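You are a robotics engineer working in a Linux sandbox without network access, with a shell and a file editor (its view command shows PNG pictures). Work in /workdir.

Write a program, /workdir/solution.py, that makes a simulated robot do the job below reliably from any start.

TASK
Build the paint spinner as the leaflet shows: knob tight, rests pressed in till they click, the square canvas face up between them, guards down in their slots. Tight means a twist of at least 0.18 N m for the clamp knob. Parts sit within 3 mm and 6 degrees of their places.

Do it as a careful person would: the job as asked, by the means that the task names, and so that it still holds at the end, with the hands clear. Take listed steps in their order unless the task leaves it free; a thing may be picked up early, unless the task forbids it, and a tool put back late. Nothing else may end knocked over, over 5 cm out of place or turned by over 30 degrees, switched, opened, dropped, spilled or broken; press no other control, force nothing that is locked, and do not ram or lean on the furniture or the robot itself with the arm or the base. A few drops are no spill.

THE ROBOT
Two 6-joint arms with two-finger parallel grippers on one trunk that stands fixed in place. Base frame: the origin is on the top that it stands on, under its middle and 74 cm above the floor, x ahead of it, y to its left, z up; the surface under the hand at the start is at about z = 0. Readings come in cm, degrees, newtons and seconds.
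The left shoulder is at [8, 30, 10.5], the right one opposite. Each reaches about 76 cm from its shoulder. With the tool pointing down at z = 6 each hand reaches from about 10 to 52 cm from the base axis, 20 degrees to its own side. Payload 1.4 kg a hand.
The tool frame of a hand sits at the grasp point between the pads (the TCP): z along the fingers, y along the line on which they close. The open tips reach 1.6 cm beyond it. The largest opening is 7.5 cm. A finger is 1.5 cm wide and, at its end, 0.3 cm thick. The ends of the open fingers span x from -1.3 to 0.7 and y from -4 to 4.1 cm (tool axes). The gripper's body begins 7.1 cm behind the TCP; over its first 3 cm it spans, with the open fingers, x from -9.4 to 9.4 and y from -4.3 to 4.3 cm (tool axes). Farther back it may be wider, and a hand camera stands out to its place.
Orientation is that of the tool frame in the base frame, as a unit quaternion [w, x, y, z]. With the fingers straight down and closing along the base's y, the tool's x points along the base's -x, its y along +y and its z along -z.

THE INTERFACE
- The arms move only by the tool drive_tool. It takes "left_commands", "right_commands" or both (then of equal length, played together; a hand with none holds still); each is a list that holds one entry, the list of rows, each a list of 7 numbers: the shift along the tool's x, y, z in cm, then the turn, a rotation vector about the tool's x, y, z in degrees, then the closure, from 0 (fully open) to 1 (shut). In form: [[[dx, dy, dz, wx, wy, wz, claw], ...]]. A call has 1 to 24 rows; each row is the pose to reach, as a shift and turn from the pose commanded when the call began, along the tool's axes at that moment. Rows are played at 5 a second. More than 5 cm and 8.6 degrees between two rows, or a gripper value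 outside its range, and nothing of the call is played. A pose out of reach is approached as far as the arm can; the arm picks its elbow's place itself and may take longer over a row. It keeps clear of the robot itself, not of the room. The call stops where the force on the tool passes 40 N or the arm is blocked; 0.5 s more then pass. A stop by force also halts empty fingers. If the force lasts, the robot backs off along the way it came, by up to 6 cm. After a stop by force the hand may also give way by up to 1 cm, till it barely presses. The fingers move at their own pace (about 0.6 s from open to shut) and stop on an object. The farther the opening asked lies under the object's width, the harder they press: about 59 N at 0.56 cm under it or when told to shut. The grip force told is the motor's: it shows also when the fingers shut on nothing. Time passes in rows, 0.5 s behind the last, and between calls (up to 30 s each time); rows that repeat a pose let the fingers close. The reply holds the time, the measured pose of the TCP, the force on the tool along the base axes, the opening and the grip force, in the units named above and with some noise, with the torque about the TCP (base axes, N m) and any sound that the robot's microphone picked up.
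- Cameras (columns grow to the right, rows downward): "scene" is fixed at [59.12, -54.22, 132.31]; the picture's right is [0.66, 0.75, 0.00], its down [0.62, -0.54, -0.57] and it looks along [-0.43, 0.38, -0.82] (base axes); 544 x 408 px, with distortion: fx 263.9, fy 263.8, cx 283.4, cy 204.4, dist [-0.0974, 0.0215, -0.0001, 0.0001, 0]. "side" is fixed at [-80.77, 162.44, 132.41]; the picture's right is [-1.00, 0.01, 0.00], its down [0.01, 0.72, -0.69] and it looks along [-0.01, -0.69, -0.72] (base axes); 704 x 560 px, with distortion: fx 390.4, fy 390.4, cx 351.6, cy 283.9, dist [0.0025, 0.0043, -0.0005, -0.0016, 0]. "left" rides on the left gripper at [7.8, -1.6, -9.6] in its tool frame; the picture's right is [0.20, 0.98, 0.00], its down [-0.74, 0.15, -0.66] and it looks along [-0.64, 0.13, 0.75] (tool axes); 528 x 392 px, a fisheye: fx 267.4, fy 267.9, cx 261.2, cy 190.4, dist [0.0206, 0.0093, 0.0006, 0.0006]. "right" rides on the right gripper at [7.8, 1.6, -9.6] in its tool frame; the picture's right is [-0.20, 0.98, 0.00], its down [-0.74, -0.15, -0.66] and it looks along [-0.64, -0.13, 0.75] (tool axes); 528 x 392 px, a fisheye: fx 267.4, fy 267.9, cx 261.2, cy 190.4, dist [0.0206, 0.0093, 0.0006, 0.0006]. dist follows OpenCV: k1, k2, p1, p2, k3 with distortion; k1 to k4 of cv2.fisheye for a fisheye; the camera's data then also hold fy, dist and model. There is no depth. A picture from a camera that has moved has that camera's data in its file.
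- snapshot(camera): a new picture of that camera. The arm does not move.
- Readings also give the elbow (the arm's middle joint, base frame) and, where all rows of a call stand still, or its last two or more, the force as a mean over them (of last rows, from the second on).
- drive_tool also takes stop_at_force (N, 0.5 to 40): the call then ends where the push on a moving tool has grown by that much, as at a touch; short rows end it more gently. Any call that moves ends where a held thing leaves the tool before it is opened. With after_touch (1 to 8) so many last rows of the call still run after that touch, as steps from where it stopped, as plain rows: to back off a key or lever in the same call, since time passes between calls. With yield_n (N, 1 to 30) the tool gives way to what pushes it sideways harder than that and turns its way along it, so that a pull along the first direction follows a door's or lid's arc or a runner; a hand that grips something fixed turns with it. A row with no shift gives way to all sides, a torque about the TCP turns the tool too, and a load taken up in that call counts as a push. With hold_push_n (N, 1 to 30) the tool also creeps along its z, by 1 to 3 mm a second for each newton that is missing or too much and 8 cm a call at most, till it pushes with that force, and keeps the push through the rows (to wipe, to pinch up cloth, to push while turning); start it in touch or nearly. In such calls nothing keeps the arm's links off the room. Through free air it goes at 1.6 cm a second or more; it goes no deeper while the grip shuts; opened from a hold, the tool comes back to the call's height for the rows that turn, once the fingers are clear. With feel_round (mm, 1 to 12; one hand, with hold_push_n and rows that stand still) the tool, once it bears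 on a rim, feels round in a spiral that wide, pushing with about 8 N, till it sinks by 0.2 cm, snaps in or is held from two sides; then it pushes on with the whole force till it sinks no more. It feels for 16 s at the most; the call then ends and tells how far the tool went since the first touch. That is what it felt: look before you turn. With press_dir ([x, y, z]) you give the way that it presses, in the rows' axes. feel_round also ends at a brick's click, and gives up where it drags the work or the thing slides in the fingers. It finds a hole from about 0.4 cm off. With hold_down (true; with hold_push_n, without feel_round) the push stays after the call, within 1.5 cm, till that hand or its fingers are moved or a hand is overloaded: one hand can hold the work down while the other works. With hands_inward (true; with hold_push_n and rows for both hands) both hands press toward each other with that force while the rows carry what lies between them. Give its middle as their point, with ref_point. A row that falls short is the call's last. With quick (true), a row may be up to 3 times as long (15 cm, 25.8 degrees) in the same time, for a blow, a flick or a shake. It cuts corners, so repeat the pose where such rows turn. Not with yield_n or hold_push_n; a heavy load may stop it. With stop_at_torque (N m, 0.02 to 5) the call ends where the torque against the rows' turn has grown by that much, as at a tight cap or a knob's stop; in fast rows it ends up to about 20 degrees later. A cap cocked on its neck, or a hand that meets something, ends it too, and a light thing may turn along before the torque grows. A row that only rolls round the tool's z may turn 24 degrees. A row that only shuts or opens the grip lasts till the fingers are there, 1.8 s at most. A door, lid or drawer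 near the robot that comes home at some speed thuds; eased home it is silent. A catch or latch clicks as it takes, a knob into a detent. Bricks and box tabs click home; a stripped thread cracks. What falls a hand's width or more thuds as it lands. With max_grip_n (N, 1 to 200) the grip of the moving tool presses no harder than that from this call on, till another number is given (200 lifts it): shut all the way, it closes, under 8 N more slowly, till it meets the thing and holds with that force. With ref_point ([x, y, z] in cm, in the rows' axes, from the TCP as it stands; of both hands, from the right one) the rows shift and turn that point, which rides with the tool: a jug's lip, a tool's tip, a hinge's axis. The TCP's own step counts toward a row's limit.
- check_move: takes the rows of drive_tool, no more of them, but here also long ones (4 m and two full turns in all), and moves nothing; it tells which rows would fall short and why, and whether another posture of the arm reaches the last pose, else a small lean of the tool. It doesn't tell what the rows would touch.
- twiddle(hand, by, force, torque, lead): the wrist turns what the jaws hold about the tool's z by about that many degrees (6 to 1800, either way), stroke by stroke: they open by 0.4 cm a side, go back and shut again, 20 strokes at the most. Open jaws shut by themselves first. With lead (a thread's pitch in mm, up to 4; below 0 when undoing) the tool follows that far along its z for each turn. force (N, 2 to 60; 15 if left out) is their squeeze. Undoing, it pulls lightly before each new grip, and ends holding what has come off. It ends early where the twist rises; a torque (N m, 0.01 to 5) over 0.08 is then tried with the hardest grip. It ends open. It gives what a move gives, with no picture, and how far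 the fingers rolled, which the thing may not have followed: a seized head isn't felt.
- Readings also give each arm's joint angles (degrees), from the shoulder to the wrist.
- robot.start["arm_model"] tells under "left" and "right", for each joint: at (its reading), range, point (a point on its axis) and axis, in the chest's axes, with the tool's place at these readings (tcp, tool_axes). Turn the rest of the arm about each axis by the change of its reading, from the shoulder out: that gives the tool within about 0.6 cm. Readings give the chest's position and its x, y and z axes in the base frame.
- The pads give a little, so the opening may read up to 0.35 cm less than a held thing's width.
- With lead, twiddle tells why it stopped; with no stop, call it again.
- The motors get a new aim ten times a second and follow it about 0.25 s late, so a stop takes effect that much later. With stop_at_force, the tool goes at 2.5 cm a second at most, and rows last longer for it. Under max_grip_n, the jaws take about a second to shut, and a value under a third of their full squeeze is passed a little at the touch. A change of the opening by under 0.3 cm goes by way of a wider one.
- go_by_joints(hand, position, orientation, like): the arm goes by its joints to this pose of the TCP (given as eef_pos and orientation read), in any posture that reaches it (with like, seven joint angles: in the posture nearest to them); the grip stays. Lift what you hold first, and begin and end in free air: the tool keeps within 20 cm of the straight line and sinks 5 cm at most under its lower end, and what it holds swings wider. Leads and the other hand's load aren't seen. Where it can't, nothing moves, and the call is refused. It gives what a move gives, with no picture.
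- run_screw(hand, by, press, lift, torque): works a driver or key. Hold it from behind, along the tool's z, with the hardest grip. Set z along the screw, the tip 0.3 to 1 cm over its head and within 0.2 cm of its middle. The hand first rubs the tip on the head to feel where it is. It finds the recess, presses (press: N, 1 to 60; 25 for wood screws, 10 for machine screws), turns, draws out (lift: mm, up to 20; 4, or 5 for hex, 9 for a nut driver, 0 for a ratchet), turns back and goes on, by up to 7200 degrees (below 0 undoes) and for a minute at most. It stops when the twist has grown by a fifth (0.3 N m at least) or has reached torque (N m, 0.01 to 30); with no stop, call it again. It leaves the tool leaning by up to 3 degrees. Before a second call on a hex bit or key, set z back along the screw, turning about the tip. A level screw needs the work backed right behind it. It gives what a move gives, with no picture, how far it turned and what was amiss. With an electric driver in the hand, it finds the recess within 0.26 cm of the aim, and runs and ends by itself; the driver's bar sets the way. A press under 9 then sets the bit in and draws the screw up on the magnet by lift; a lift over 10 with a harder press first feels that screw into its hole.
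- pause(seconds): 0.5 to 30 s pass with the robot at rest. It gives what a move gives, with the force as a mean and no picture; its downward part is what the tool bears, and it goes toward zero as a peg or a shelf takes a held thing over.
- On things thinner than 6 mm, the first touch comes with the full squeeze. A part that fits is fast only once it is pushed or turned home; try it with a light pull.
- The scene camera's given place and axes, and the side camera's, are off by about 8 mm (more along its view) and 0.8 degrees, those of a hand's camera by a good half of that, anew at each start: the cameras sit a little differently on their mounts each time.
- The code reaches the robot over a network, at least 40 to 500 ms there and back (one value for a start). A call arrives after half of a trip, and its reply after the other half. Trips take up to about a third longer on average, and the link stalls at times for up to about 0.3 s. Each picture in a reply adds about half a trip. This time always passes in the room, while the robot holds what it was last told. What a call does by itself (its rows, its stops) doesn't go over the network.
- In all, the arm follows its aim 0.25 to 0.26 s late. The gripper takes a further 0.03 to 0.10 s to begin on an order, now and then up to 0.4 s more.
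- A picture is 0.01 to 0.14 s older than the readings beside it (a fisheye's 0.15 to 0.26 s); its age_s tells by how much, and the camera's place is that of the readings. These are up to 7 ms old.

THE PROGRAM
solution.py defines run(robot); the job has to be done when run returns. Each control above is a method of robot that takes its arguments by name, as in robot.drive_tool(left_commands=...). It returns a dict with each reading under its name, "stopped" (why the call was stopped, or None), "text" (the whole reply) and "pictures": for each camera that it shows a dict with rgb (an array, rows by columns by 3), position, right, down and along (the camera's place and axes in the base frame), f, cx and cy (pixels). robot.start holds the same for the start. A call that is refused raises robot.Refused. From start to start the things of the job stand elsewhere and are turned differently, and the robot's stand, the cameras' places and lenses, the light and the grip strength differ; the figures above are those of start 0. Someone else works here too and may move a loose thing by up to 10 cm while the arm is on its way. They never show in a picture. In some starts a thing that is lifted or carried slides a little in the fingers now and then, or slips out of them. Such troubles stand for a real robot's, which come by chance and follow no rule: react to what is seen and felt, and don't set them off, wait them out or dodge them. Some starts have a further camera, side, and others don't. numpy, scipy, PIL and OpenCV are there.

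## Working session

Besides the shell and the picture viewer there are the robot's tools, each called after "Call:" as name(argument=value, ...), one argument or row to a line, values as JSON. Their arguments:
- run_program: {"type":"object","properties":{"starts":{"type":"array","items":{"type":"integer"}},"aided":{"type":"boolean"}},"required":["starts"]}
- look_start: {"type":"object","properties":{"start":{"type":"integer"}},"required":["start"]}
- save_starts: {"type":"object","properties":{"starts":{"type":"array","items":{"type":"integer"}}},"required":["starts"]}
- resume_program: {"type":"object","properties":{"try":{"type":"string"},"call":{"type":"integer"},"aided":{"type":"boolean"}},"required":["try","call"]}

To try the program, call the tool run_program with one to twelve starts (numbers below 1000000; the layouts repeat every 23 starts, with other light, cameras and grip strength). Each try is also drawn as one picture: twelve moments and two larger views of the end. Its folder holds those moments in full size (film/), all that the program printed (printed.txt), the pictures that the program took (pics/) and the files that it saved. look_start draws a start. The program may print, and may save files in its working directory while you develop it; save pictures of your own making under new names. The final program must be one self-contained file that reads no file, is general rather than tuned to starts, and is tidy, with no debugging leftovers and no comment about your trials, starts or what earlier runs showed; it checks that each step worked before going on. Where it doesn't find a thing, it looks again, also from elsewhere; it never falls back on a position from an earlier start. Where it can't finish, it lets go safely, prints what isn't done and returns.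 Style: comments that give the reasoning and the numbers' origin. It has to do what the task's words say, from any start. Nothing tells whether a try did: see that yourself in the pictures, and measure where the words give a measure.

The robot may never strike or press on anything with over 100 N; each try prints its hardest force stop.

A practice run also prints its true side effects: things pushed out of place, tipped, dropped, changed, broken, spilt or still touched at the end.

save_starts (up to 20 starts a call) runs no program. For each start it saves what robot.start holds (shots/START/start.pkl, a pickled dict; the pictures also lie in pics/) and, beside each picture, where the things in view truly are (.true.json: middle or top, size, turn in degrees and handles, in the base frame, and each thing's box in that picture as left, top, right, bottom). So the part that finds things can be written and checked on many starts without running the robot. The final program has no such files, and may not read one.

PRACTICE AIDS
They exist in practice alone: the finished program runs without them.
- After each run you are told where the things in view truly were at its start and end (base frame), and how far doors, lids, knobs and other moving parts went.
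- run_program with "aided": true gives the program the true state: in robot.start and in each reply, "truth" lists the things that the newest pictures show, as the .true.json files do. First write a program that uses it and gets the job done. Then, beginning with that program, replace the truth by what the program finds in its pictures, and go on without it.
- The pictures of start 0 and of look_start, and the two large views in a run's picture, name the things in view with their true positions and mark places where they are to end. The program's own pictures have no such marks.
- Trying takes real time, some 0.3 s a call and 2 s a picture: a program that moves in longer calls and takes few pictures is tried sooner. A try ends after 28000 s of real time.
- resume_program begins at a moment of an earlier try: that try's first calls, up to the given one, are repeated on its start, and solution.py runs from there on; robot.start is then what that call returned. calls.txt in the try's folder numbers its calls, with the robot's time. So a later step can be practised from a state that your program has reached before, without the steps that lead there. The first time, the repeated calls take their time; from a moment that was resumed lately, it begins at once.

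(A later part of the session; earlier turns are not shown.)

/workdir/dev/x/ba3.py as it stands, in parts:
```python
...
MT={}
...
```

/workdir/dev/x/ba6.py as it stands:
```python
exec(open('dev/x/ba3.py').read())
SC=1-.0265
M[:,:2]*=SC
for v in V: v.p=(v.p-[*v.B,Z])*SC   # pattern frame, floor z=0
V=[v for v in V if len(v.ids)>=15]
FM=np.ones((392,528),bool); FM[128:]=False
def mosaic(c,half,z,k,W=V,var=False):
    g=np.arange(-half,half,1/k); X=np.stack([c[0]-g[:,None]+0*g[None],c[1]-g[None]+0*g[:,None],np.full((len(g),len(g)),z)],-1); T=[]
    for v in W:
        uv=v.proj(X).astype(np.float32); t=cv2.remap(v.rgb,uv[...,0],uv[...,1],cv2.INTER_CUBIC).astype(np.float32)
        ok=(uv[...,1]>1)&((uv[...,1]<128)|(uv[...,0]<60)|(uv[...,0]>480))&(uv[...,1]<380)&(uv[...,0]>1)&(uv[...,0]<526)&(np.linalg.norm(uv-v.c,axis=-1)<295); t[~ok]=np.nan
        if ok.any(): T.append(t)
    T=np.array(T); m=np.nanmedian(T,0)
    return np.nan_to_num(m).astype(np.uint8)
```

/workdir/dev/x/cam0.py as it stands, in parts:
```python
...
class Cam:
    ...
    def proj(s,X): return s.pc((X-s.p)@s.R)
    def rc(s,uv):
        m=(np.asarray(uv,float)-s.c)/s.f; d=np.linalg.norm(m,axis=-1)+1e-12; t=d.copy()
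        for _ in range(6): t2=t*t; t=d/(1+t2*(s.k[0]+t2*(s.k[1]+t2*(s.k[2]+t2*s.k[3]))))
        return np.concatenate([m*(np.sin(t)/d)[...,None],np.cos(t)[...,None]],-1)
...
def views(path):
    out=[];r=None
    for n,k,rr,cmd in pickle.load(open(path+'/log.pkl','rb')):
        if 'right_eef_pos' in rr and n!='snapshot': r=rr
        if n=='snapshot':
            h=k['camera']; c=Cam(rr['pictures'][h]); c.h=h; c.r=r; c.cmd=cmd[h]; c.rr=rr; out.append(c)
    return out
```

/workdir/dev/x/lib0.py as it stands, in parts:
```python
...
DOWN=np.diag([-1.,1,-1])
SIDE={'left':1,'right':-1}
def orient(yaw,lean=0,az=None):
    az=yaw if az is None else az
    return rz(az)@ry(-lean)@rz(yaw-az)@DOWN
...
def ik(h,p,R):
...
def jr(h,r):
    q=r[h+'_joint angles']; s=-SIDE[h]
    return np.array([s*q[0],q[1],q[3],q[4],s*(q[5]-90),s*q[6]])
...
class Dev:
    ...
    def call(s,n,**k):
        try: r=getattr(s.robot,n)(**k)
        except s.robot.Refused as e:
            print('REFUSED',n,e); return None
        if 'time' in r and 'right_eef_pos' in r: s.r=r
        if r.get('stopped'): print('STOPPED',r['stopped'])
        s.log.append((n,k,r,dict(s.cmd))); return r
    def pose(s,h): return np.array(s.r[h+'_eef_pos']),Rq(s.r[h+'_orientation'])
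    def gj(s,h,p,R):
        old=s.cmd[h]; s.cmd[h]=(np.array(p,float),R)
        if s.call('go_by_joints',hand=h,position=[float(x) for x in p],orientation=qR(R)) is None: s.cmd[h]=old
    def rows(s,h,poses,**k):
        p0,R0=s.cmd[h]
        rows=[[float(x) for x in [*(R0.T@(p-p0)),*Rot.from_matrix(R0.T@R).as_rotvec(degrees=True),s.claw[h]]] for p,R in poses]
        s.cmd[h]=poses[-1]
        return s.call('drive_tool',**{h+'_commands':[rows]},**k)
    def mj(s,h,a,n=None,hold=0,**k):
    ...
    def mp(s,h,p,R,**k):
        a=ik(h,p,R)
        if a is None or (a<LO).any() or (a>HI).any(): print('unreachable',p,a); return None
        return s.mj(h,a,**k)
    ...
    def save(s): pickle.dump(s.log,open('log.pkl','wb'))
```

View /workdir/dev/a.png

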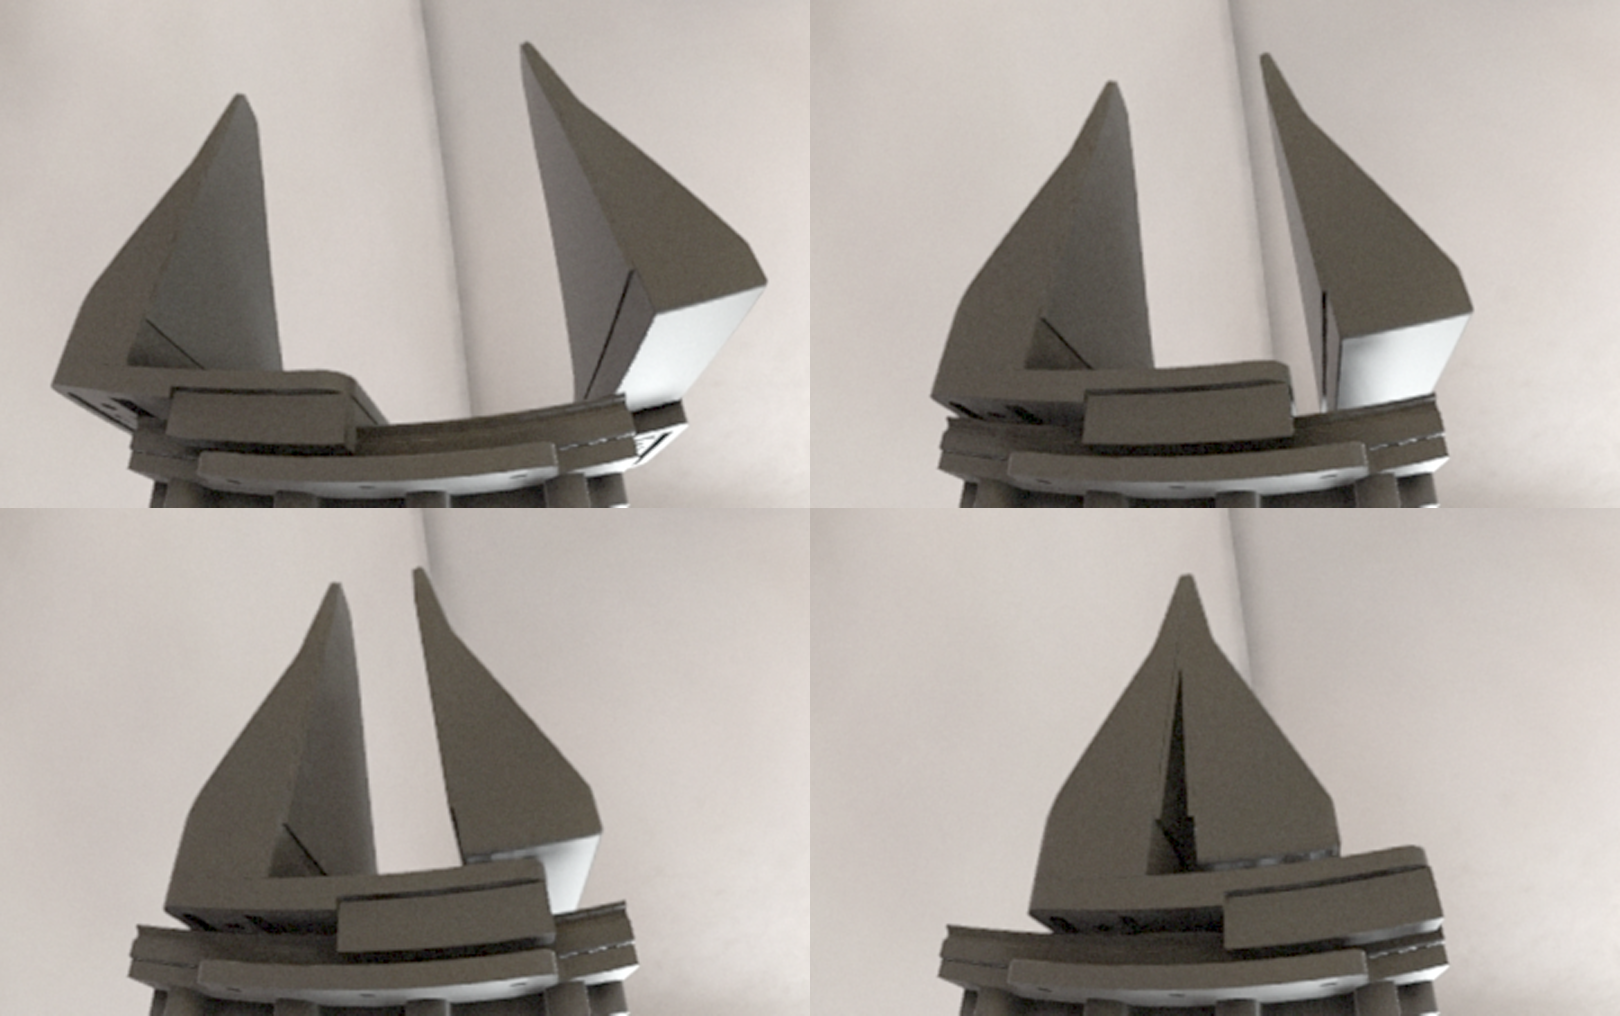

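```bash
cd /workdir; cat > dev/x/fing.py <<'E'
exec(open('dev/x/lib0.py').read());exec(open('dev/x/cam0.py').read())
from scipy.optimize import least_squares
from scipy import ndimage as ndi
def mount(h):
    s=SIDE[h]; return np.array([7.82,-1.62*s,-9.6]),Rot.from_matrix(np.array([[.2029*s,-.7388,-.6427],[.9792,.153*s,.1332*s],[0,-.6564,.7544]])).as_matrix()
S={}
for s in (3,5,10):
    for v in views(f'runs/005_start{s}')[90:100]:
        v.w=7.5*round(v.r[v.h+'_grip_width']/1.875)/4; S.setdefault((s,v.h),[]).append(v); v.rr=v.pic=None
for s in range(23):
    if s in(3,5,10): continue
    r=pickle.load(open(f'shots/{s}/start.pkl','rb'))
    for h in SIDE: v=Cam(r['pictures'][h]); v.h=h; v.w=7.5; S[(s,h)]=[v]
for L in S.values():
    for v in L: v.g=v.rgb.astype(np.float32).mean(2)
v=S[(3,'right')][0]; p0,R0=mount('right')
def tri(sg,a,b,wb):
    rs=[v.rc(np.array(x)/1.8+[40,110]-.22)@R0.T for x in (a,b)]; os_=[p0-[0,sg*w/2,0] for w in (7.5,wb)]
    A=sum(np.eye(3)-np.outer(r,r) for r in rs); return np.linalg.solve(A,sum((np.eye(3)-np.outer(r,r))@o for r,o in zip(rs,os_)))
o=np.array([810,508])
VX=np.array([tri(-1,(236,95),(1180,577)-o,0),tri(-1,(195,168),(1156,645)-o,0),tri(-1,(85,298),(1050,812)-o,0),tri(-1,(52,384),(1030,912)-o,0),
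 tri(-1,(244,95),(340,584-508),1.875),tri(-1,(258,122),(351,615-508),1.875),tri(-1,(282,368),(377,872-508),1.875),
 tri(1,(529,44),(1192,576)-o,0),tri(1,(580,101),(1213,640)-o,0),tri(1,(748,243),(1332,802)-o,0),tri(1,(766,282),(1340,852)-o,0)])
print(VX)
VX[4]=VX[0]*[1,0,1]; VX[5,1]=0
r=v.rc(np.array([282,368])/1.8+[40,110])@R0.T; VX[6]=p0+r*(-3.75-p0[1])/r[1]+[0,3.75,0]
# edges: (i,j,finger sign,outside is right?)
ED=[(0,1,-1,-1),(1,2,-1,-1),(2,3,-1,-1),(4,5,-1,1),(5,6,-1,1),(7,8,1,1),(8,9,1,1),(9,10,1,1),(4,5,1,-1),(5,6,1,-1)]
def pts(VX,v):
    X=[];T=[];sg=[]
    for i,j,f,o in ED:
        if i in(4,5) and f==-SIDE[v.h] and v.w<5: continue
        n=4 if np.linalg.norm(VX0[i]-VX0[j])<2 else 12
        for t in np.linspace(.2,.8,n) if n==4 else np.linspace(.08,.85,n): X.append(VX[i]+t*(VX[j]-VX[i])+[0,f*v.w/2,0]);T.append(VX[j]-VX[i]);sg.append(o)
    return np.array(X),np.array(T),np.array(sg)
VX0=VX.copy()
def setc(v,x): p,R=mount(v.h); v.p=p+x[:3]; v.R=Rot.from_rotvec(x[3:],degrees=True).as_matrix()@R
def meas(v,VX,rad):
    X,T,sg=pts(VX,v); u=v.proj(X); t=v.proj(X+T*.01)-u; t/=np.linalg.norm(t,axis=1)[:,None]; n=np.c_[t[:,1],-t[:,0]]*sg[:,None]
    d=np.arange(-rad-1,rad+1.01,.25); P=u[:,None]+d[None,:,None]*n[:,None]
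    I=ndi.map_coordinates(v.g,[P[...,1],P[...,0]],order=1,mode='nearest'); G=ndi.gaussian_filter1d(np.log(I+10) if rad>4 else I,3,axis=1,order=1)
    k=G[:,4:-4].argmax(1)+4; return u+n*d[k][:,None],n
C={k:np.zeros(6) for k in S}
def res(k,x,VX): 
    o=[]
    for v in S[k]: setc(v,x); o.append(((v.proj(pts(VX,v)[0])-v.m[0])*v.m[1]).sum(1))
    return np.r_[np.concatenate(o),x[:3]/.3*.2,x[3:]/.3*.2]
def fitc(k,rads):
    for rad in rads:
        for v in S[k]: setc(v,C[k]); v.m=meas(v,VX,rad)
        C[k]=least_squares(lambda x:res(k,x,VX),C[k],loss='cauchy',f_scale=rad/6).x
K=list(S)
for k in K[:6]: fitc(k,(25,12,6,3))
def joint(K):
    global VX
    for it in range(4):
        A=np.eye(33)*.05; b=.05*(VX-VX0).ravel(); blk=[]
        for i in (13,16,19): A[i,i]+=1e4; b[i]+=1e4*VX.ravel()[i]
        for k in K:
            for v in S[k]: setc(v,C[k]); v.m=meas(v,VX,3)
            r=res(k,C[k],VX); w=1/(1+(r/.4)**2); w[-6:]=1
            Jc=np.array([(res(k,C[k]+e*1e-4,VX)-r)*1e4 for e in np.eye(6)]).T; Jv=np.array([(res(k,C[k],VX+e.reshape(11,3)*1e-4)-r)*1e4 for e in np.eye(33)]).T
            Hc=np.linalg.inv(Jc.T*w@Jc); W=Jv.T*w@Jc; A+=Jv.T*w@Jv-W@Hc@W.T; b+=Jv.T@(w*r)-W@Hc@(Jc.T@(w*r)); blk.append((Hc,W,Jc.T@(w*r)))
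        dv=-np.linalg.solve(A,b); VX=VX+dv.reshape(11,3)
        for k,(Hc,W,g) in zip(K,blk): C[k]=C[k]-Hc@(g+W.T@dv)
joint(K[:6])
for k in K[6:]: fitc(k,(25,12,6,3))
good=[k for k in K if np.percentile(np.abs(res(k,C[k],VX)),75)<.5]; joint(good)
print(len(good)); print(VX)
for k in K[:6]: print(k,C[k],np.median(np.abs(res(k,C[k],VX))))
for h in SIDE: X=np.array([C[k] for k in good if k[1]==h]); print(X.mean(0),X.std(0),np.abs(X).max(0))
E
time python3 dev/x/fing.py
```

```text
[[ 1.67 -0.39  0.71]
 [ 1.63 -0.78 -1.91]
 [ 1.54 -2.43 -5.55]
 [ 1.64 -2.33 -7.46]
 [ 1.42 -0.34  1.04]
 [ 0.4  -0.32  1.05]
 [-4.32 -0.56 -4.27]
 [ 1.59 -0.1   0.78]
 [ 1.61  0.42 -1.87]
 [ 1.6   2.16 -5.98]
 [ 1.56  2.15 -6.73]]
0
[[ 1.67 -0.39  0.71]
 [ 1.63 -0.78 -1.91]
 [ 1.54 -2.43 -5.55]
 [ 1.64 -2.33 -7.46]
 [ 1.67  0.    0.71]
 [ 0.4   0.    1.05]
 [-3.21  0.   -4.77]
 [ 1.59 -0.1   0.78]
 [ 1.61  0.42 -1.87]
 [ 1.6   2.16 -5.98]
 [ 1.56  2.15 -6.73]]
(3, 'left') [ 0.53  0.16 -0.34 -0.09 -0.52 -0.68] 3.3226546130388366
(3, 'right') [-0.57  0.17  0.25  0.19  0.81  0.03] 4.393940755089884
(5, 'left') [ 0.27 -0.05 -0.14 -0.47 -0.58 -0.51] 3.508571538555888
(5, 'right') [-0.05  0.12  0.09  0.65  0.59  0.6 ] 4.305081354710259
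(10, 'left') [-0.26  0.15  0.19 -0.84 -0.95 -0.45] 3.924148759815078
(10, 'right') [ 0.66  0.03 -0.28  0.81  0.68  0.11] 3.9404737972027144/workdir/dev/x/fing.py:71: RuntimeWarning: Mean of empty slice.
  for h in SIDE: X=np.array([C[k] for k in good if k[1]==h]); print(X.mean(0),X.std(0),np.abs(X).max(0))
numpy/_core/_methods.py:144: RuntimeWarning: invalid value encountered in scalar divide
  ret = ret.dtype.type(ret / rcount)
numpy/_core/_methods.py:222: RuntimeWarning: Degrees of freedom <= 0 for slice
  ret = _var(a, axis=axis, dtype=dtype, out=out, ddof=ddof,
numpy/_core/_methods.py:180: RuntimeWarning: invalid value encountered in divide
  arrmean = um.true_divide(arrmean, div, out=arrmean,
numpy/_core/_methods.py:214: RuntimeWarning: invalid value encountered in scalar divide
  ret = ret.dtype.type(ret / rcount)
Traceback (most recent call last):
  File "/workdir/dev/x/fing.py", line 71, in <module>
    for h in SIDE: X=np.array([C[k] for k in good if k[1]==h]); print(X.mean(0),X.std(0),np.abs(X).max(0))
                                                                                         ~~~~~~~~~~~~~^^^
ValueError: zero-size array to reduction operation maximum which has no identity

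real	0m10.845s
user	0m10.875s
sys	0m0.148s
```

```bash
cd /workdir; python3 - <<'E'
s=open('dev/x/fing.py').read()
s=s.replace("p0,R0=mount('right')\n","p0,R0=mount('right'); p0=p0+[-.85,.25,.35]\n").replace("print(VX)\nVX[4]","VX[4]")
s=s.replace("K=list(S)\n","""K=list(S)
def coarse(k):
    v=S[k][0]; best=(-1e9,); X,T,sg=pts(VX,v); G=cv2.GaussianBlur(np.log(v.g+10),(0,0),2)
    for dx in np.arange(-1.2,1.21,.15):
      for dy in np.arange(-1.05,1.06,.15):
        for dz in np.arange(-1.05,1.06,.15):
            p,R=MM[v.h]; v.p=p+[dx,dy,dz]; v.R=R; u=v.proj(X).round().astype(int); sc=np.minimum(G[u[:,1],u[:,0]+3*sg]-G[u[:,1],u[:,0]-3*sg],.6).sum()
            if sc>best[0]: best=(sc,dx,dy,dz)
    C[k]=np.r_[best[1:],0,0,0]
MM={h:mount(h) for h in SIDE}
""").replace("fitc(k,(25,12,6,3))","coarse(k); fitc(k,(8,5,3))")
s=s.replace("ndi.map_coordinates(v.g,[P[...,1],P[...,0]],order=1,mode='nearest')","ndi.map_coordinates(v.g,np.array([P[...,1],P[...,0]]),order=1,mode='nearest')")
s+="""
ims=[]
for v in S[(3,'right')][::2]+S[(5,'left')][::2]:
    im=v.rgb.copy(); 
    for u in v.proj(pts(VX,v)[0]): cv2.circle(im,tuple(u.round().astype(int)),1,(255,0,0),-1)
    ims.append(im[110:340,50:480])
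cv2.imwrite('dev/a.png',np.vstack([np.hstack(ims[:3]),np.hstack(ims[3:])])[:,:,::-1])
"""
s=s.replace(",np.abs(X).max(0))",")")
open('dev/x/fing.py','w').write(s)
E
time python3 dev/x/fing.py 2>&1 | tail -30
```

```text
17
[[ 0.72 -0.28  1.07]
 [ 0.96 -0.51 -1.43]
 [ 1.29 -1.65 -5.07]
 [ 0.98 -1.99 -7.15]
 [ 0.58 -0.    1.21]
 [-0.62 -0.    1.83]
 [-4.93  0.   -4.5 ]
 [ 0.67  0.3   1.14]
 [ 0.81  0.62 -1.28]
 [ 0.98  2.17 -5.41]
 [ 0.37  2.6  -6.03]]
(3, 'left') [ 0.33  0.55 -0.15  0.99 -0.11  0.33] 3.241980516499803
(3, 'right') [-0.63  0.1   0.15 -0.77  0.38 -0.38] 2.9318169691515488
(5, 'left') [ 0.08  0.3   0.06  0.5  -0.27  0.35] 3.4313224561824898
(5, 'right') [-0.12  0.07 -0.   -0.24  0.18  0.28] 2.7661131291028926
(10, 'left') [-0.45  0.49  0.39  0.25 -0.62  0.35] 3.646988803429092
(10, 'right') [ 0.58 -0.02 -0.38 -0.05  0.43 -0.15] 2.543373635571405
[-0.21  0.27  0.06  0.6  -0.06 -0.17] [0.34 0.19 0.39 0.17 0.25 0.11]
[ 0.11 -0.03 -0.05 -0.43  0.03  0.21] [0.33 0.21 0.4  0.14 0.32 0.26]
real	0m13.238s
user	0m13.327s
sys	0m0.096s
```

View /workdir/dev/a.png

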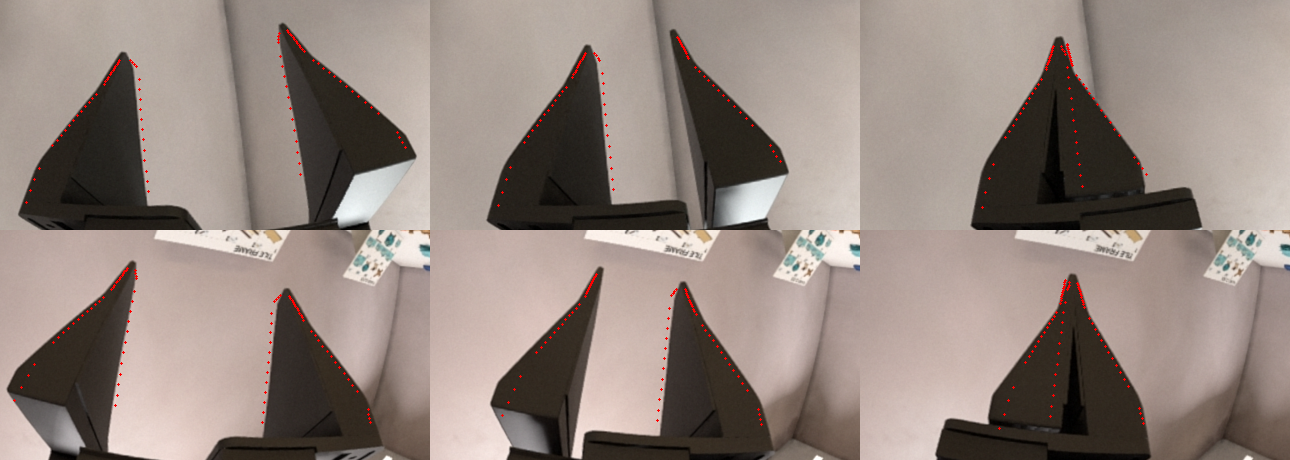

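```bash
cd /workdir; python3 - <<'E'
s=open('dev/x/fing.py').read()
s=s.replace("if i in(4,5) and f==-SIDE[v.h] and v.w<5: continue","if i in(4,5) and ((f==1 and v.w<5) or v.w<1): continue\n        m=np.array([1,-SIDE[v.h],1]); mi=np.array([1,-1 if (i in(4,5) and f==1) else 1,1])")
s=s.replace("X.append(VX[i]+t*(VX[j]-VX[i])+[0,f*v.w/2,0]);T.append(VX[j]-VX[i]);sg.append(o)","X.append(m*(mi*(VX[i]+t*(VX[j]-VX[i]))+[0,f*v.w/2,0]));T.append(m*mi*(VX[j]-VX[i]));sg.append(-o*SIDE[v.h])")
s=s.replace("for i in (13,16,19)","for i in ()")
s=s.replace("VX[4]=VX[0]*[1,0,1]; VX[5,1]=0\n","").replace("; VX[6]=p0+r*(-3.75-p0[1])/r[1]+[0,3.75,0]","")
open('dev/x/fing.py','w').write(s)
E
time python3 dev/x/fing.py 2>&1 | tail -30
```

```text
39
[[ 1.04  0.03  1.04]
 [ 1.13 -0.39 -1.79]
 [ 1.19 -1.75 -5.24]
 [ 1.07 -1.87 -7.15]
 [ 0.74  0.26  0.84]
 [-0.13  0.31  0.59]
 [-4.58  0.03 -4.33]
 [ 1.03 -0.05  1.06]
 [ 1.1   0.42 -1.76]
 [ 1.15  2.02 -5.68]
 [ 1.11  2.05 -6.42]]
(3, 'left') [ 0.25  0.24 -0.23  0.22  0.31 -0.53] 4.646031249982208
(3, 'right') [-0.58  0.19  0.18 -0.42 -0.   -0.42] 4.5295696114063695
(5, 'left') [ 0.01  0.01 -0.01 -0.2   0.06 -0.4 ] 4.659159933913477
(5, 'right') [-0.06  0.13  0.05  0.1  -0.17  0.15] 4.605313966001276
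(10, 'left') [-0.53  0.23  0.33 -0.48 -0.26 -0.31] 4.7429959527773065
(10, 'right') [ 0.66  0.06 -0.34  0.34  0.04 -0.23] 4.521389617850179
[-0.06  0.1   0.15 -0.15  0.01 -0.08] [0.36 0.24 0.45 0.19 0.23 0.24]
[ 0.04 -0.15 -0.15 -0.02 -0.01 -0.21] [0.36 0.24 0.33 0.19 0.3  0.24]
real	0m18.329s
user	0m18.440s
sys	0m0.092s
```

```bash
cd /workdir; python3 - <<'E'
s=open('dev/x/fing.py').read()
s=s[:s.index("for k in K[6:]")]
exec(s)
print(VX)
for k in K[:3]:
    print(k,C[k])
    for v in S[k]:
        setc(v,C[k]); v.m=meas(v,VX,5); r=((v.proj(pts(VX,v)[0])-v.m[0])*v.m[1]).sum(1); print(v.w,v.r[v.h+'_grip_width'],np.round(r[::4],1))
E
```

```text
[[ 0.96 -0.26  1.09]
 [ 0.98 -0.66 -1.46]
 [ 0.9  -2.27 -5.13]
 [ 1.01 -2.14 -7.09]
 [ 0.59 -0.05  1.39]
 [-0.36  0.02  1.17]
 [-5.16 -0.25 -4.13]
 [ 1.14  0.18  1.13]
 [ 0.98  0.7  -1.37]
 [ 0.91  2.49 -5.52]
 [ 1.14  2.41 -6.27]]
(3, 'left') [ 0.25  0.24 -0.23  0.22  0.31 -0.53]
7.5 7.5 [0.5 0.3 0.2 0.3 0.5 0.3 0.3 0.3 0.7 0.3 0.2 1.3 0.8 0.2 1.3 1.  1.  0.3 0.2 0.7 0.  0.5]
5.625 5.6 [ 0.5  0.5  0.5  0.5  0.5  0.7  0.2  0.   0.2 -0.2  0.   1.   0.3  0.3  1.2  1.2  1.   0.3  0.5  0.5  0.   0.2]
3.75 3.8 [ 0.   0.  -0.3  0.   0.   0.  -1.   0.5  0.7  0.5  0.8 -0.3 -1.  -1.   0.   0.2  0.  -1. ]
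1.875 1.9 [ 0.   0.  -0.2  0.3  0.3  0.5 -1.   0.   0.5 -0.3  0.  -0.8 -1.5 -1.2  0.   0.5  0.2 -1.2]
0.0 0.0 [2.5 2.2 2.3 2.3 2.7 3.  1.7 1.3 0.5 1.  2.5 2.7 3.3 2.3]
(3, 'right') [-0.58  0.19  0.18 -0.42 -0.   -0.42]
7.5 7.5 [0.5 0.5 0.5 0.5 0.7 0.5 0.5 0.5 1.  0.  0.2 1.2 0.8 0.5 1.  1.  0.8 0.2 0.3 0.8 0.  0.2]
5.625 5.6 [ 0.7  0.5  0.5  0.8  0.7  0.5  0.5  0.3  0.7  0.   0.   1.   0.5  0.2  1.2  1.2  1.3  0.3  0.5  0.5 -0.5  0. ]
3.75 3.8 [ 0.   0.   0.   0.   0.   0.  -0.7  0.7  1.2  0.8  0.5 -0.2 -1.3 -1.   0.3  0.   0.2 -1.2]
1.875 1.9 [ 0.   0.   0.   0.2  0.2  0.3 -1.   0.2  0.8  0.2  0.5 -1.  -2.  -1.5  0.2  0.3  0.5 -1.2]
0.0 0.0 [2.3 2.2 2.2 2.2 2.5 2.8 1.8 0.7 0.5 0.7 3.  3.3 3.7 2.8]
(5, 'left') [ 0.01  0.01 -0.01 -0.2   0.06 -0.4 ]
7.5 7.5 [0.5 0.5 0.3 0.5 0.3 0.3 0.3 0.5 1.  0.  0.5 1.3 0.5 0.5 1.2 1.2 1.  0.3 0.  1.  0.  0.5]
5.625 5.59 [ 0.7  0.5  0.5  0.8  0.5  0.7  0.   0.   0.5 -0.3  0.2  0.7  0.2  0.3  1.3  1.3  1.2  0.2  0.2  0.5 -0.3  0.3]
3.75 3.79 [ 0.3 -0.2 -0.3  0.   0.   0.  -0.8  0.7  1.   0.5  0.5 -0.3 -1.  -1.   0.   0.3  0.3 -1. ]
1.875 1.91 [ 0.2  0.   0.   0.3  0.2  0.3 -1.   0.2  0.7  0.   0.2 -0.8 -1.5 -1.3  0.3  0.2  0.2 -1.2]
0.0 0.0 [2.5 2.5 2.3 2.5 2.7 3.  1.7 1.  0.5 1.  2.7 3.  3.5 2.5]
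```

```bash
cd /workdir; sed -i 's/\[90:100\]/[90:98]/; s/for it in range(4):/for it in range(7):/' dev/x/fing.py; python3 dev/x/fing.py 2>&1 | tail -30
```

```text
45
[[ 0.57 -0.38  1.1 ]
 [ 0.6  -0.75 -1.15]
 [ 0.57 -2.34 -4.87]
 [ 0.4  -2.51 -7.05]
 [ 0.51 -0.06  1.7 ]
 [-0.71  0.02  1.44]
 [-5.34 -0.25 -3.76]
 [ 0.51  0.4   1.16]
 [ 0.54  0.79 -1.11]
 [ 0.55  2.58 -5.4 ]
 [ 0.49  2.58 -6.35]]
(3, 'left') [-0.    0.28  0.07  0.34  0.08 -0.41] 0.2487528488120231
(3, 'right') [-0.86  0.19  0.48 -0.46 -0.15 -0.37] 0.24851631712019612
(5, 'left') [-0.25  0.04  0.28 -0.1  -0.12 -0.34] 0.24499184802684387
(5, 'right') [-0.33  0.13  0.33  0.03 -0.32  0.17] 0.2469892462635464
(10, 'left') [-0.81  0.26  0.63 -0.39 -0.45 -0.25] 0.24878562315831476
(10, 'right') [ 0.41  0.03 -0.05  0.22 -0.19 -0.29] 0.2473390648111935
[-0.06 -0.03  0.13 -0.17  0.01 -0.21] [0.41 0.28 0.47 0.22 0.22 0.23]
[ 0.07 -0.02 -0.15  0.02 -0.01 -0.11] [0.44 0.21 0.38 0.21 0.27 0.25]
Traceback (most recent call last):
  File "/workdir/dev/x/fing.py", line 86, in <module>
    cv2.imwrite('dev/a.png',np.vstack([np.hstack(ims[:3]),np.hstack(ims[3:])])[:,:,::-1])
                            ~~~~~~~~~^^^^^^^^^^^^^^^^^^^^^^^^^^^^^^^^^^^^^^^^^
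ValueError: all the input array dimensions except for the concatenation axis must match exactly, but along dimension 1, the array at index 0 has size 1290 and the array at index 1 has size 430
```

```bash
cd /workdir; cat > dev/x/ba7.py <<'E'
exec(open('dev/x/ba6.py').read())
for v in V: v.p=v.p+[v.B[0]-.44,v.B[1]-.28,1.4]
def Rv(ax,a):
    return Rot.from_rotvec(np.outer(a,ax),degrees=True).as_matrix()
def fkg(h,A,T,W):
    rv=lambda w:Rot.from_rotvec(w,degrees=True).as_matrix()
    p=np.array([6,30*SIDE[h],10.5])+T[0]; R=rv(W[0])@Rv([0,0,1],A[:,0])
    p=p+R@([2,0,0]+T[1]); R=R@rv(W[1])@Rv([0,1,0],A[:,1])
    p=p+R@([0,0,26.404]+T[2]); R=R@rv(W[2])@Rv([0,1,0],A[:,2]-90)
    p=p+R@([24.5,0,6]+T[3]); R=R@rv(W[3])@Rv([0,1,0],A[:,3]-90)
    p=p+R@([0,0,-7.4]+T[4]); R=R@rv(W[4])@Rv([-1,0,0],A[:,4])
    p=p+R@T[5]; R=R@rv(W[5])@DOWN@Rv([0,0,1],A[:,5])
    return p+R@([4.4,0,16.63]+T[6]),R@rv(W[6])
sets={'world':[0,1,2],'J1frame':[3,4,2],'fore':[9,10,11],'wrist':[12,13,14],'J5':[15,16,17],'all':list(range(18)),'all+rot':list(range(18))+list(range(21,39))}
for s in (3,5,10):
  for h in ('right','left'):
    W=[v for v in V if v.s==s and v.h==h]; A=np.array([v.a for v in W]); G=np.array([v.g for v in W]); P=np.array([v.p for v in W]); RR=np.array([v.R for v in W]); B=np.r_[W[0].B,1.4]
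    print('==',s,h)
    for name,ix in sets.items():
        ix=ix+[18,19,20,39,40]
        def f(x):
            y=np.zeros(42); y[ix]=x[9:]; p,R=fkg(h,A+x[:6]+G*np.r_[0,x[6:9],0,0],y[:21].reshape(7,3),y[21:].reshape(7,3))
            c=p+R@MT[h][0]; D=R@MT[h][1]@RR.transpose(0,2,1)
            return np.r_[np.c_[(np.einsum('nij,nj->ni',D,B-P)+c-B)/.06,Rot.from_matrix(D).as_rotvec(degrees=True)/.12].ravel(),x*np.r_[[.3]*6,10,10,3,[1]*len(ix)]]
        r=least_squares(f,np.zeros(9+len(ix)),loss='soft_l1'); e=r.fun[:6*len(W)].reshape(-1,6).std(0)*[.6,.6,.6,.12,.12,.12]
        print(name,round(r.cost),e,r.x[:9],r.x[9:-5] if len(ix)<25 else '') if h=='right' else print(name,round(r.cost),end='; ')
E
python3 dev/x/ba7.py
```

```text
== 3 right
world 127 [0.6  0.71 0.52 0.13 0.1  0.16] [-0.2  -0.58  0.4  -1.28  0.06 -3.3   0.03  0.02  0.25] [-0.44  0.27 -0.02]
J1frame 138 [0.65 0.71 0.59 0.13 0.11 0.16] [ 0.   -0.26  0.18 -1.23  0.11 -3.13  0.01  0.03  0.07] [-0.26  0.38 -0.14]
fore 144 [0.7  0.71 0.64 0.13 0.11 0.16] [-0.02 -0.79  0.35 -0.93  0.1  -3.16  0.03  0.    0.16] [-0.05  0.39 -0.29]
wrist 138 [0.66 0.67 0.63 0.13 0.11 0.16] [-0.02 -0.67  0.63 -1.17  0.1  -3.15  0.03 -0.03  0.28] [-0.2   0.39 -0.21]
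J5 132 [0.59 0.63 0.59 0.14 0.12 0.16] [ 0.1  -0.19  0.68 -1.37  0.16 -3.05  0.02 -0.08  0.23] [-0.35  0.34 -0.08]
all 112 [0.55 0.62 0.37 0.13 0.1  0.16] [-0.15 -0.31 -0.11 -0.91  0.1  -3.25  0.02  0.    0.32] [-0.2   0.17  0.05 -0.35  0.    0.05 -0.04  0.   -0.04  0.19  0.   -0.12 -0.01  0.   -0.2  -0.01  0.21 -0.09]
all+rot 93 [0.49 0.57 0.29 0.11 0.09 0.15] [ 0.18 -0.26 -0.09 -0.88 -0.05 -2.86  0.02 -0.    0.26] 
== 3 left
world 92; J1frame 126; fore 127; wrist 133; J5 118; all 78; all+rot 54; == 5 right
world 182 [0.7  0.85 0.78 0.16 0.11 0.16] [-0.02 -0.35  0.64  1.78 -1.02  4.12  0.02  0.01  0.22] [ 1.09 -0.57 -0.16]
J1frame 329 [1.26 2.05 0.66 0.22 0.15 0.16] [-0.64 -0.26  0.95  1.51 -1.1   3.55  0.02 -0.02  0.45] [ 0.38 -0.71  0.18]
fore 332 [1.22 2.11 0.67 0.22 0.14 0.16] [-0.63  0.13  0.93  1.54 -1.1   3.57  0.   -0.07  0.45] [ 0.27 -0.71  0.17]
wrist 330 [1.29 2.01 0.68 0.23 0.15 0.16] [-0.66  0.19  0.02  1.61 -1.1   3.53 -0.    0.1   0.25] [ 0.3  -0.7   0.18]
J5 403 [1.02 1.91 1.41 0.28 0.21 0.17] [-1.06 -0.11 -0.03  1.83 -1.17  3.16  0.01  0.11  0.34] [ 0.4  -0.41 -0.16]
all 151 [0.7  0.66 0.49 0.16 0.1  0.16] [ 0.08  0.18  0.62  1.44 -0.94  4.21  0.01 -0.    0.24] [ 1.48 -0.6  -0.02 -0.5  -0.   -0.02 -0.08 -0.    0.03  0.08 -0.    0.17 -0.03 -0.   -0.33 -0.03  0.3   0.07]
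all+rot 112 [0.59 0.6  0.32 0.12 0.1  0.14] [ 0.34  0.23  0.54  1.24 -1.1   4.24  0.01  0.    0.2 ] 
== 5 left
world 71; J1frame 144; fore 144; wrist 143; J5 146; all 61; all+rot 47; == 10 right
world 166 [0.68 0.84 0.64 0.14 0.11 0.15] [-0.55 -0.16  0.61 -3.42 -0.67 -2.53  0.02 -0.01  0.23] [-1.32  0.28  0.18]
J1frame 252 [0.89 1.42 0.85 0.13 0.17 0.15] [-0.1   0.46 -0.08 -3.   -0.56 -2.14 -0.   -0.02  0.  ] [-0.84  0.74 -0.39]
fore 290 [0.97 1.57 1.16 0.14 0.17 0.15] [-0.12 -0.7  -0.09 -2.59 -0.54 -2.17  0.04  0.06 -0.  ] [-0.44  0.76 -0.59]
wrist 273 [0.92 1.3  1.21 0.14 0.17 0.15] [-0.08 -0.62  1.75 -3.26 -0.55 -2.14  0.05 -0.22  0.38] [-0.67  0.75 -0.29]
J5 257 [0.7  1.11 1.17 0.16 0.19 0.16] [ 0.09 -0.14  2.02 -3.53 -0.43 -1.99  0.04 -0.28  0.21] [-0.77  0.71  0.41]
all 139 [0.66 0.63 0.44 0.13 0.12 0.15] [-0.47 -0.14 -0.3  -2.51 -0.6  -2.46  0.02 -0.02  0.27] [-0.94  0.18  0.13 -0.37  0.01  0.13  0.03  0.01 -0.05  0.17  0.01 -0.34  0.    0.01 -0.26  0.    0.29  0.22]
all+rot 97 [0.58 0.56 0.32 0.12 0.09 0.12] [-0.17 -0.33 -0.39 -2.28 -0.97 -2.07  0.02  0.01  0.25] 
== 10 left
world 92; J1frame 137; fore 137; wrist 136; J5 130; all 84; all+rot 64; 
```

```bash
cd /workdir
cat > dev/x/e3.py <<'E'
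def run(robot):
    D=Dev(robot); h='right'
    def rep(tag):
        ac=ik(h,*D.cmd[h]); print(tag,D.r['time'],'err',jr(h,D.r)-ac,'dp',D.pose(h)[0]-D.cmd[h][0],'F',np.array(D.r[h+'_wrist_force']))
    D.claw[h]=.8
    D.mp(h,(30,-32,14),orient(0)); D.mp(h,(20,-53,12),orient(-55)); D.gj(h,(20,-53,8),orient(-55)); rep('gj')
    a0=ik(h,*D.cmd[h])
    for d in [1,2,2.2,2.4,2.6,2.4,2.2,2,1.8,1.6,1.4,1.2,1,0]:
        D.mj(h,a0+d*np.array([1,-1,1,-1,1,1]),n=4); rep(d)
    for i in range(3): D.call('pause',seconds=.5); rep('pause')
    for z in (3,2.2,1.6,1,0,-1,-2,0,3):
        D.mp(h,(20,-53,z),orient(-55),n=6,hold=2); rep(('z',z,D.pose(h)[0][2]))
    r=D.mp(h,(20,-53,-1),orient(-55),n=10,stop_at_force=6); rep('stop')
    r=D.rows(h,[(D.cmd[h][0]+[0,0,i*.5],D.cmd[h][1]) for i in range(1,9)]); rep('up4'); print(D.pose(h)[0])
    D.gj(h,(20,-53,2.5),orient(-55)); rep('gj')
    r=D.rows(h,[D.cmd[h]]*10,hold_push_n=15); rep('push'); print(r['text'][-400:])
    r=D.rows(h,[D.cmd[h]]*2); rep('still')
    r=D.rows(h,[(D.cmd[h][0]+[0,0,i*.5],D.cmd[h][1]) for i in range(1,9)]); rep('up4')
    D.save()
E
cat dev/x/lib0.py dev/x/e3.py > solution.py
```

```text
(no output)
```

Call:
run_program(
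  starts=[10],
  aided=true,
)

```text
start 10: the program ran to its end; ended at 57 s after 35 calls; force stops 0; side effects: none; picture: runs/006_start10/film.png
truly, at the start (base frame, cm): spinner base middle [39.5, 1.0, 3.8], turned -90.0 degrees; ball bearing middle [20.1, -10.8, 0.4], turned -48.0 degrees; ball bearing middle [52.6, -31.6, 0.4], turned -8.0 degrees; brass spacer middle [21.0, 11.8, 0.7], turned -9.0 degrees; spinner hub middle [13.6, -16.4, 3.1], turned -81.0 degrees; black spinner arm middle [15.1, 12.2, 0.6], turned -82.0 degrees; orange spinner arm middle [21.9, 2.4, 0.6], turned -86.0 degrees; square canvas middle [47.1, -21.3, 4.2], turned -89.0 degrees; splash guard middle [42.0, 34.1, 7.5], turned 3.0 degrees; splash guard middle [42.2, 30.1, 7.5], turned 3.0 degrees; splash guard middle [42.4, 26.1, 7.5], turned 3.0 degrees; splash guard middle [42.6, 22.1, 7.5], turned 3.0 degrees; clamp knob middle [36.1, -30.5, 2.2], turned 102.0 degrees; canvas rest middle [23.0, -27.3, 2.2], turned 102.0 degrees; canvas rest middle [28.6, -26.1, 2.2], turned 102.0 degrees; canvas rest middle [24.1, -33.0, 2.2], turned 102.0 degrees
truly, at the end (base frame, cm): spinner base middle [39.5, 1.0, 3.8], turned -90.0 degrees; ball bearing middle [20.1, -10.8, 0.4], turned -48.0 degrees; ball bearing middle [52.6, -31.6, 0.4], turned -8.0 degrees; brass spacer middle [21.0, 11.8, 0.7], turned -9.0 degrees; spinner hub middle [13.6, -16.4, 3.1], turned -81.0 degrees; black spinner arm middle [15.1, 12.2, 0.6], turned -82.0 degrees; orange spinner arm middle [21.9, 2.4, 0.6], turned -86.0 degrees; square canvas middle [47.1, -21.3, 4.2], turned -89.0 degrees; splash guard middle [42.0, 34.1, 7.5], turned 3.0 degrees; splash guard middle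 [42.2, 30.1, 7.5], turned 3.0 degrees; splash guard middle [42.4, 26.1, 7.5], turned 3.0 degrees; splash guard middle [42.6, 22.1, 7.5], turned 3.0 degrees; clamp knob middle [36.1, -30.5, 2.2], turned 102.0 degrees; canvas rest middle [23.0, -27.3, 2.2], turned 102.0 degrees; canvas rest middle [28.6, -26.1, 2.2], turned 102.0 degrees; canvas rest middle [24.1, -33.0, 2.2], turned 102.0 degrees
.91 11.31  0.7   0.96] dp [ 8.28 11.93  5.17] F [-1.9  1.9 -2.6]
pause 24.0 err [32.36 -5.11 -5.91 11.31  0.5   0.56] dp [ 8.23 11.9   5.17] F [ 0.8  0.2 -0.7]
pause 25.0 err [32.36 -5.11 -5.91 11.31  0.5   0.56] dp [ 8.23 11.9   5.17] F [0.9 0.6 0.1]
pause 26.1 err [32.36 -5.11 -5.91 11.31  0.5   0.56] dp [ 8.23 11.9   5.17] F [ 0.9  0.6 -0.2]
('z', 3, np.float64(8.42)) 28.2 err [32.26 -7.58 -3.82 12.1   0.4   0.36] dp [ 7.9  11.97  5.42] F [-0.6  0.9  1.6]
('z', 2.2, np.float64(7.59)) 30.4 err [32.26 -7.95 -3.45 11.89  0.4   0.36] dp [ 7.97 11.96  5.39] F [-1.1  2.   1.4]
('z', 1.6, np.float64(6.92)) 32.6 err [32.26 -8.18 -2.96 11.64  0.3   0.36] dp [ 8.   11.99  5.32] F [-0.6  1.2  1. ]
('z', 1, np.float64(6.29)) 34.7 err [32.26 -8.35 -2.64 11.48  0.3   0.36] dp [ 8.01 11.98  5.29] F [0.  0.3 1.1]
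('z', 0, np.float64(5.37)) 36.9 err [32.36 -8.76 -2.47 11.73  0.3   0.36] dp [ 8.03 11.99  5.37] F [ 0.6 -0.3  2. ]
('z', -1, np.float64(4.34)) 39.0 err [32.26 -9.25 -1.82 11.57  0.3   0.36] dp [ 7.98 11.98  5.34] F [ 0.3 -0.5  1.8]
('z', -2, np.float64(3.3)) 41.2 err [32.26 -9.62 -1.29 11.51  0.3   0.26] dp [ 7.94 11.99  5.3 ] F [0.1 0.3 1.5]
('z', 0, np.float64(5.06)) 43.4 err [32.26 -8.46 -2.07 11.43  0.3   0.26] dp [ 7.92 12.02  5.06] F [-0.5  1.3 -1.8]
('z', 3, np.float64(8.05)) 45.6 err [32.36 -6.98 -3.42 11.8   0.4   0.26] dp [ 7.84 12.07  5.05] F [-0.5  0.8 -2. ]
stop 48.1 err [32.26 -9.25 -2.12 11.87  0.4   0.26] dp [ 7.99 11.95  5.44] F [-0.8  2.1  1.7]
up4 50.3 err [32.36 -6.98 -3.52 11.9   0.4   0.26] dp [ 7.89 12.07  5.07] F [-0.2 -0.9 -1.7]
[ 27.89 -40.93   8.07]
STOPPED stopped (right hand): the arm was blocked (forearm on something outside); the commanded pose is now the measured one
gj 51.3 err [32.26 -7.49 -3.93 12.62  0.2  -0.04] dp [ 7.85 12.02  5.48] F [-1.5  1.9 -1.2]
push 53.8 err [32.16 -5.59  2.57  4.22  0.5   0.06] dp [ 7.71 11.97  1.77] F [-0.6  1.8  1.7]
: [-26.0, 7.6, 0.0, 115.7, 57.9, 90.5, -3.1]
right_elbow: [10.89, -32.39, 36.7]
right joints allow a turn about the tool's z of: [130.0, -120.0]
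the right forearm leant on something, up to 16 N
chest position: [0.0, -0.0, 10.49]
chest axes: [[1.0, 0.0, 0.0001], [0.0, 1.0, -0.0001], [-0.0001, 0.0001, 1.0]]
head pan, tilt: [-3.2, 60.0]
hardest press of base, trunk or arm so far: 43 N
stops so far: 3
still 54.8 err [32.16 -5.59  2.57  4.22  0.5   0.06] dp [ 7.72 11.96  1.76] F [-0.1  1.1  2.3]
up4 57.0 err [32.16 -4.28  2.61  5.57  0.4   0.06] dp [ 6.96 12.37  1.36] F [-0.6  2.5 -3.2]
```

```bash
cd /workdir; head -22 runs/006_start10/printed.txt
```

```text
STOPPED stopped in row 5 (right hand): the arm was blocked (forearm on something outside); the commanded pose is now the measured one
STOPPED stopped (right hand): the arm was blocked (forearm on something outside); the commanded pose is now the measured one
gj 3.7 err [31.96 -5.51 -5.11  9.91 -0.2  -0.84] dp [ 8.42 11.66  4.92] F [-0.5  4.7 -1.8]
1 5.1 err [32.06 -4.71 -6.61 12.31 -0.4  -0.54] dp [ 7.98 12.01  5.25] F [ 1.4 -1.5  1.2]
2 6.4 err [32.06 -4.81 -6.51 12.31 -0.4  -0.24] dp [ 7.8  12.1   5.19] F [ 2.  -1.2  0.8]
2.2 7.8 err [31.86 -4.61 -6.61 12.41 -0.5  -0.34] dp [ 7.77 12.06  5.18] F [ 2.2 -2.4 -0.4]
2.4 9.2 err [32.26 -4.71 -6.51 12.31 -0.2  -0.34] dp [ 7.79 12.16  5.17] F [-0.2 -0.6  0.8]
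2.6 10.6 err [32.06 -4.71 -6.51 12.31 -0.4  -0.44] dp [ 7.77 12.12  5.15] F [ 1.8 -1.6  0.9]
2.4 11.9 err [32.26 -4.91 -6.31 12.11 -0.2  -0.24] dp [ 7.81 12.16  5.15] F [ 2.5 -1.3  0.5]
2.2 13.3 err [32.26 -5.21 -6.01 11.81  0.   -0.04] dp [ 7.79 12.12  5.14] F [ 2.9 -1.8  1.3]
2 14.7 err [32.26 -5.21 -6.01 11.71  0.1   0.16] dp [ 7.83 12.05  5.15] F [-1.1  0.1 -0.8]
1.8 16.0 err [32.36 -5.31 -5.81 11.51  0.3   0.36] dp [ 7.88 12.04  5.16] F [-1.2  1.4 -0.2]
1.6 17.4 err [32.16 -5.41 -5.71 11.31  0.4   0.46] dp [ 7.89 11.95  5.15] F [-1.8  1.7 -1.7]
1.4 18.8 err [32.36 -5.11 -6.01 11.41  0.6   0.46] dp [ 8.01 11.9   5.12] F [-2.6  1.2 -1.8]
1.2 20.1 err [32.26 -5.21 -6.01 11.41  0.4   0.66] dp [ 8.05 11.9   5.13] F [-1.6  2.1 -2. ]
1 21.5 err [32.16 -5.21 -5.91 11.41  0.4   0.46] dp [ 8.02 11.89  5.14] F [-3.   2.6 -1.4]
0 22.9 err [32.56 -5.11 -5.91 11.31  0.7   0.96] dp [ 8.28 11.93  5.17] F [-1.9  1.9 -2.6]
pause 24.0 err [32.36 -5.11 -5.91 11.31  0.5   0.56] dp [ 8.23 11.9   5.17] F [ 0.8  0.2 -0.7]
pause 25.0 err [32.36 -5.11 -5.91 11.31  0.5   0.56] dp [ 8.23 11.9   5.17] F [0.9 0.6 0.1]
pause 26.1 err [32.36 -5.11 -5.91 11.31  0.5   0.56] dp [ 8.23 11.9   5.17] F [ 0.9  0.6 -0.2]
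('z', 3, np.float64(8.42)) 28.2 err [32.26 -7.58 -3.82 12.1   0.4   0.36] dp [ 7.9  11.97  5.42] F [-0.6  0.9  1.6]
('z', 2.2, np.float64(7.59)) 30.4 err [32.26 -7.95 -3.45 11.89  0.4   0.36] dp [ 7.97 11.96  5.39] F [-1.1  2.   1.4]
```

```bash
cd /workdir; ls runs/006_start10/film | head -30; python3 - <<'E'
import cv2,pickle,numpy as np
ims=[pickle.load(open(f'shots/{s}/start.pkl','rb'))['pictures'][c]['rgb'] for s,c in((10,'scene'),(14,'scene'),(13,'scene'))]
cv2.imwrite('dev/a.png',np.hstack(ims)[:,:,::-1])
E
```

```text
00_0s.png
01_5s.png
02_11s.png
03_16s.png
04_22s.png
05_28s.png
06_28s.png
07_35s.png
08_41s.png
09_48s.png
10_54s.png
11_57s.png
```

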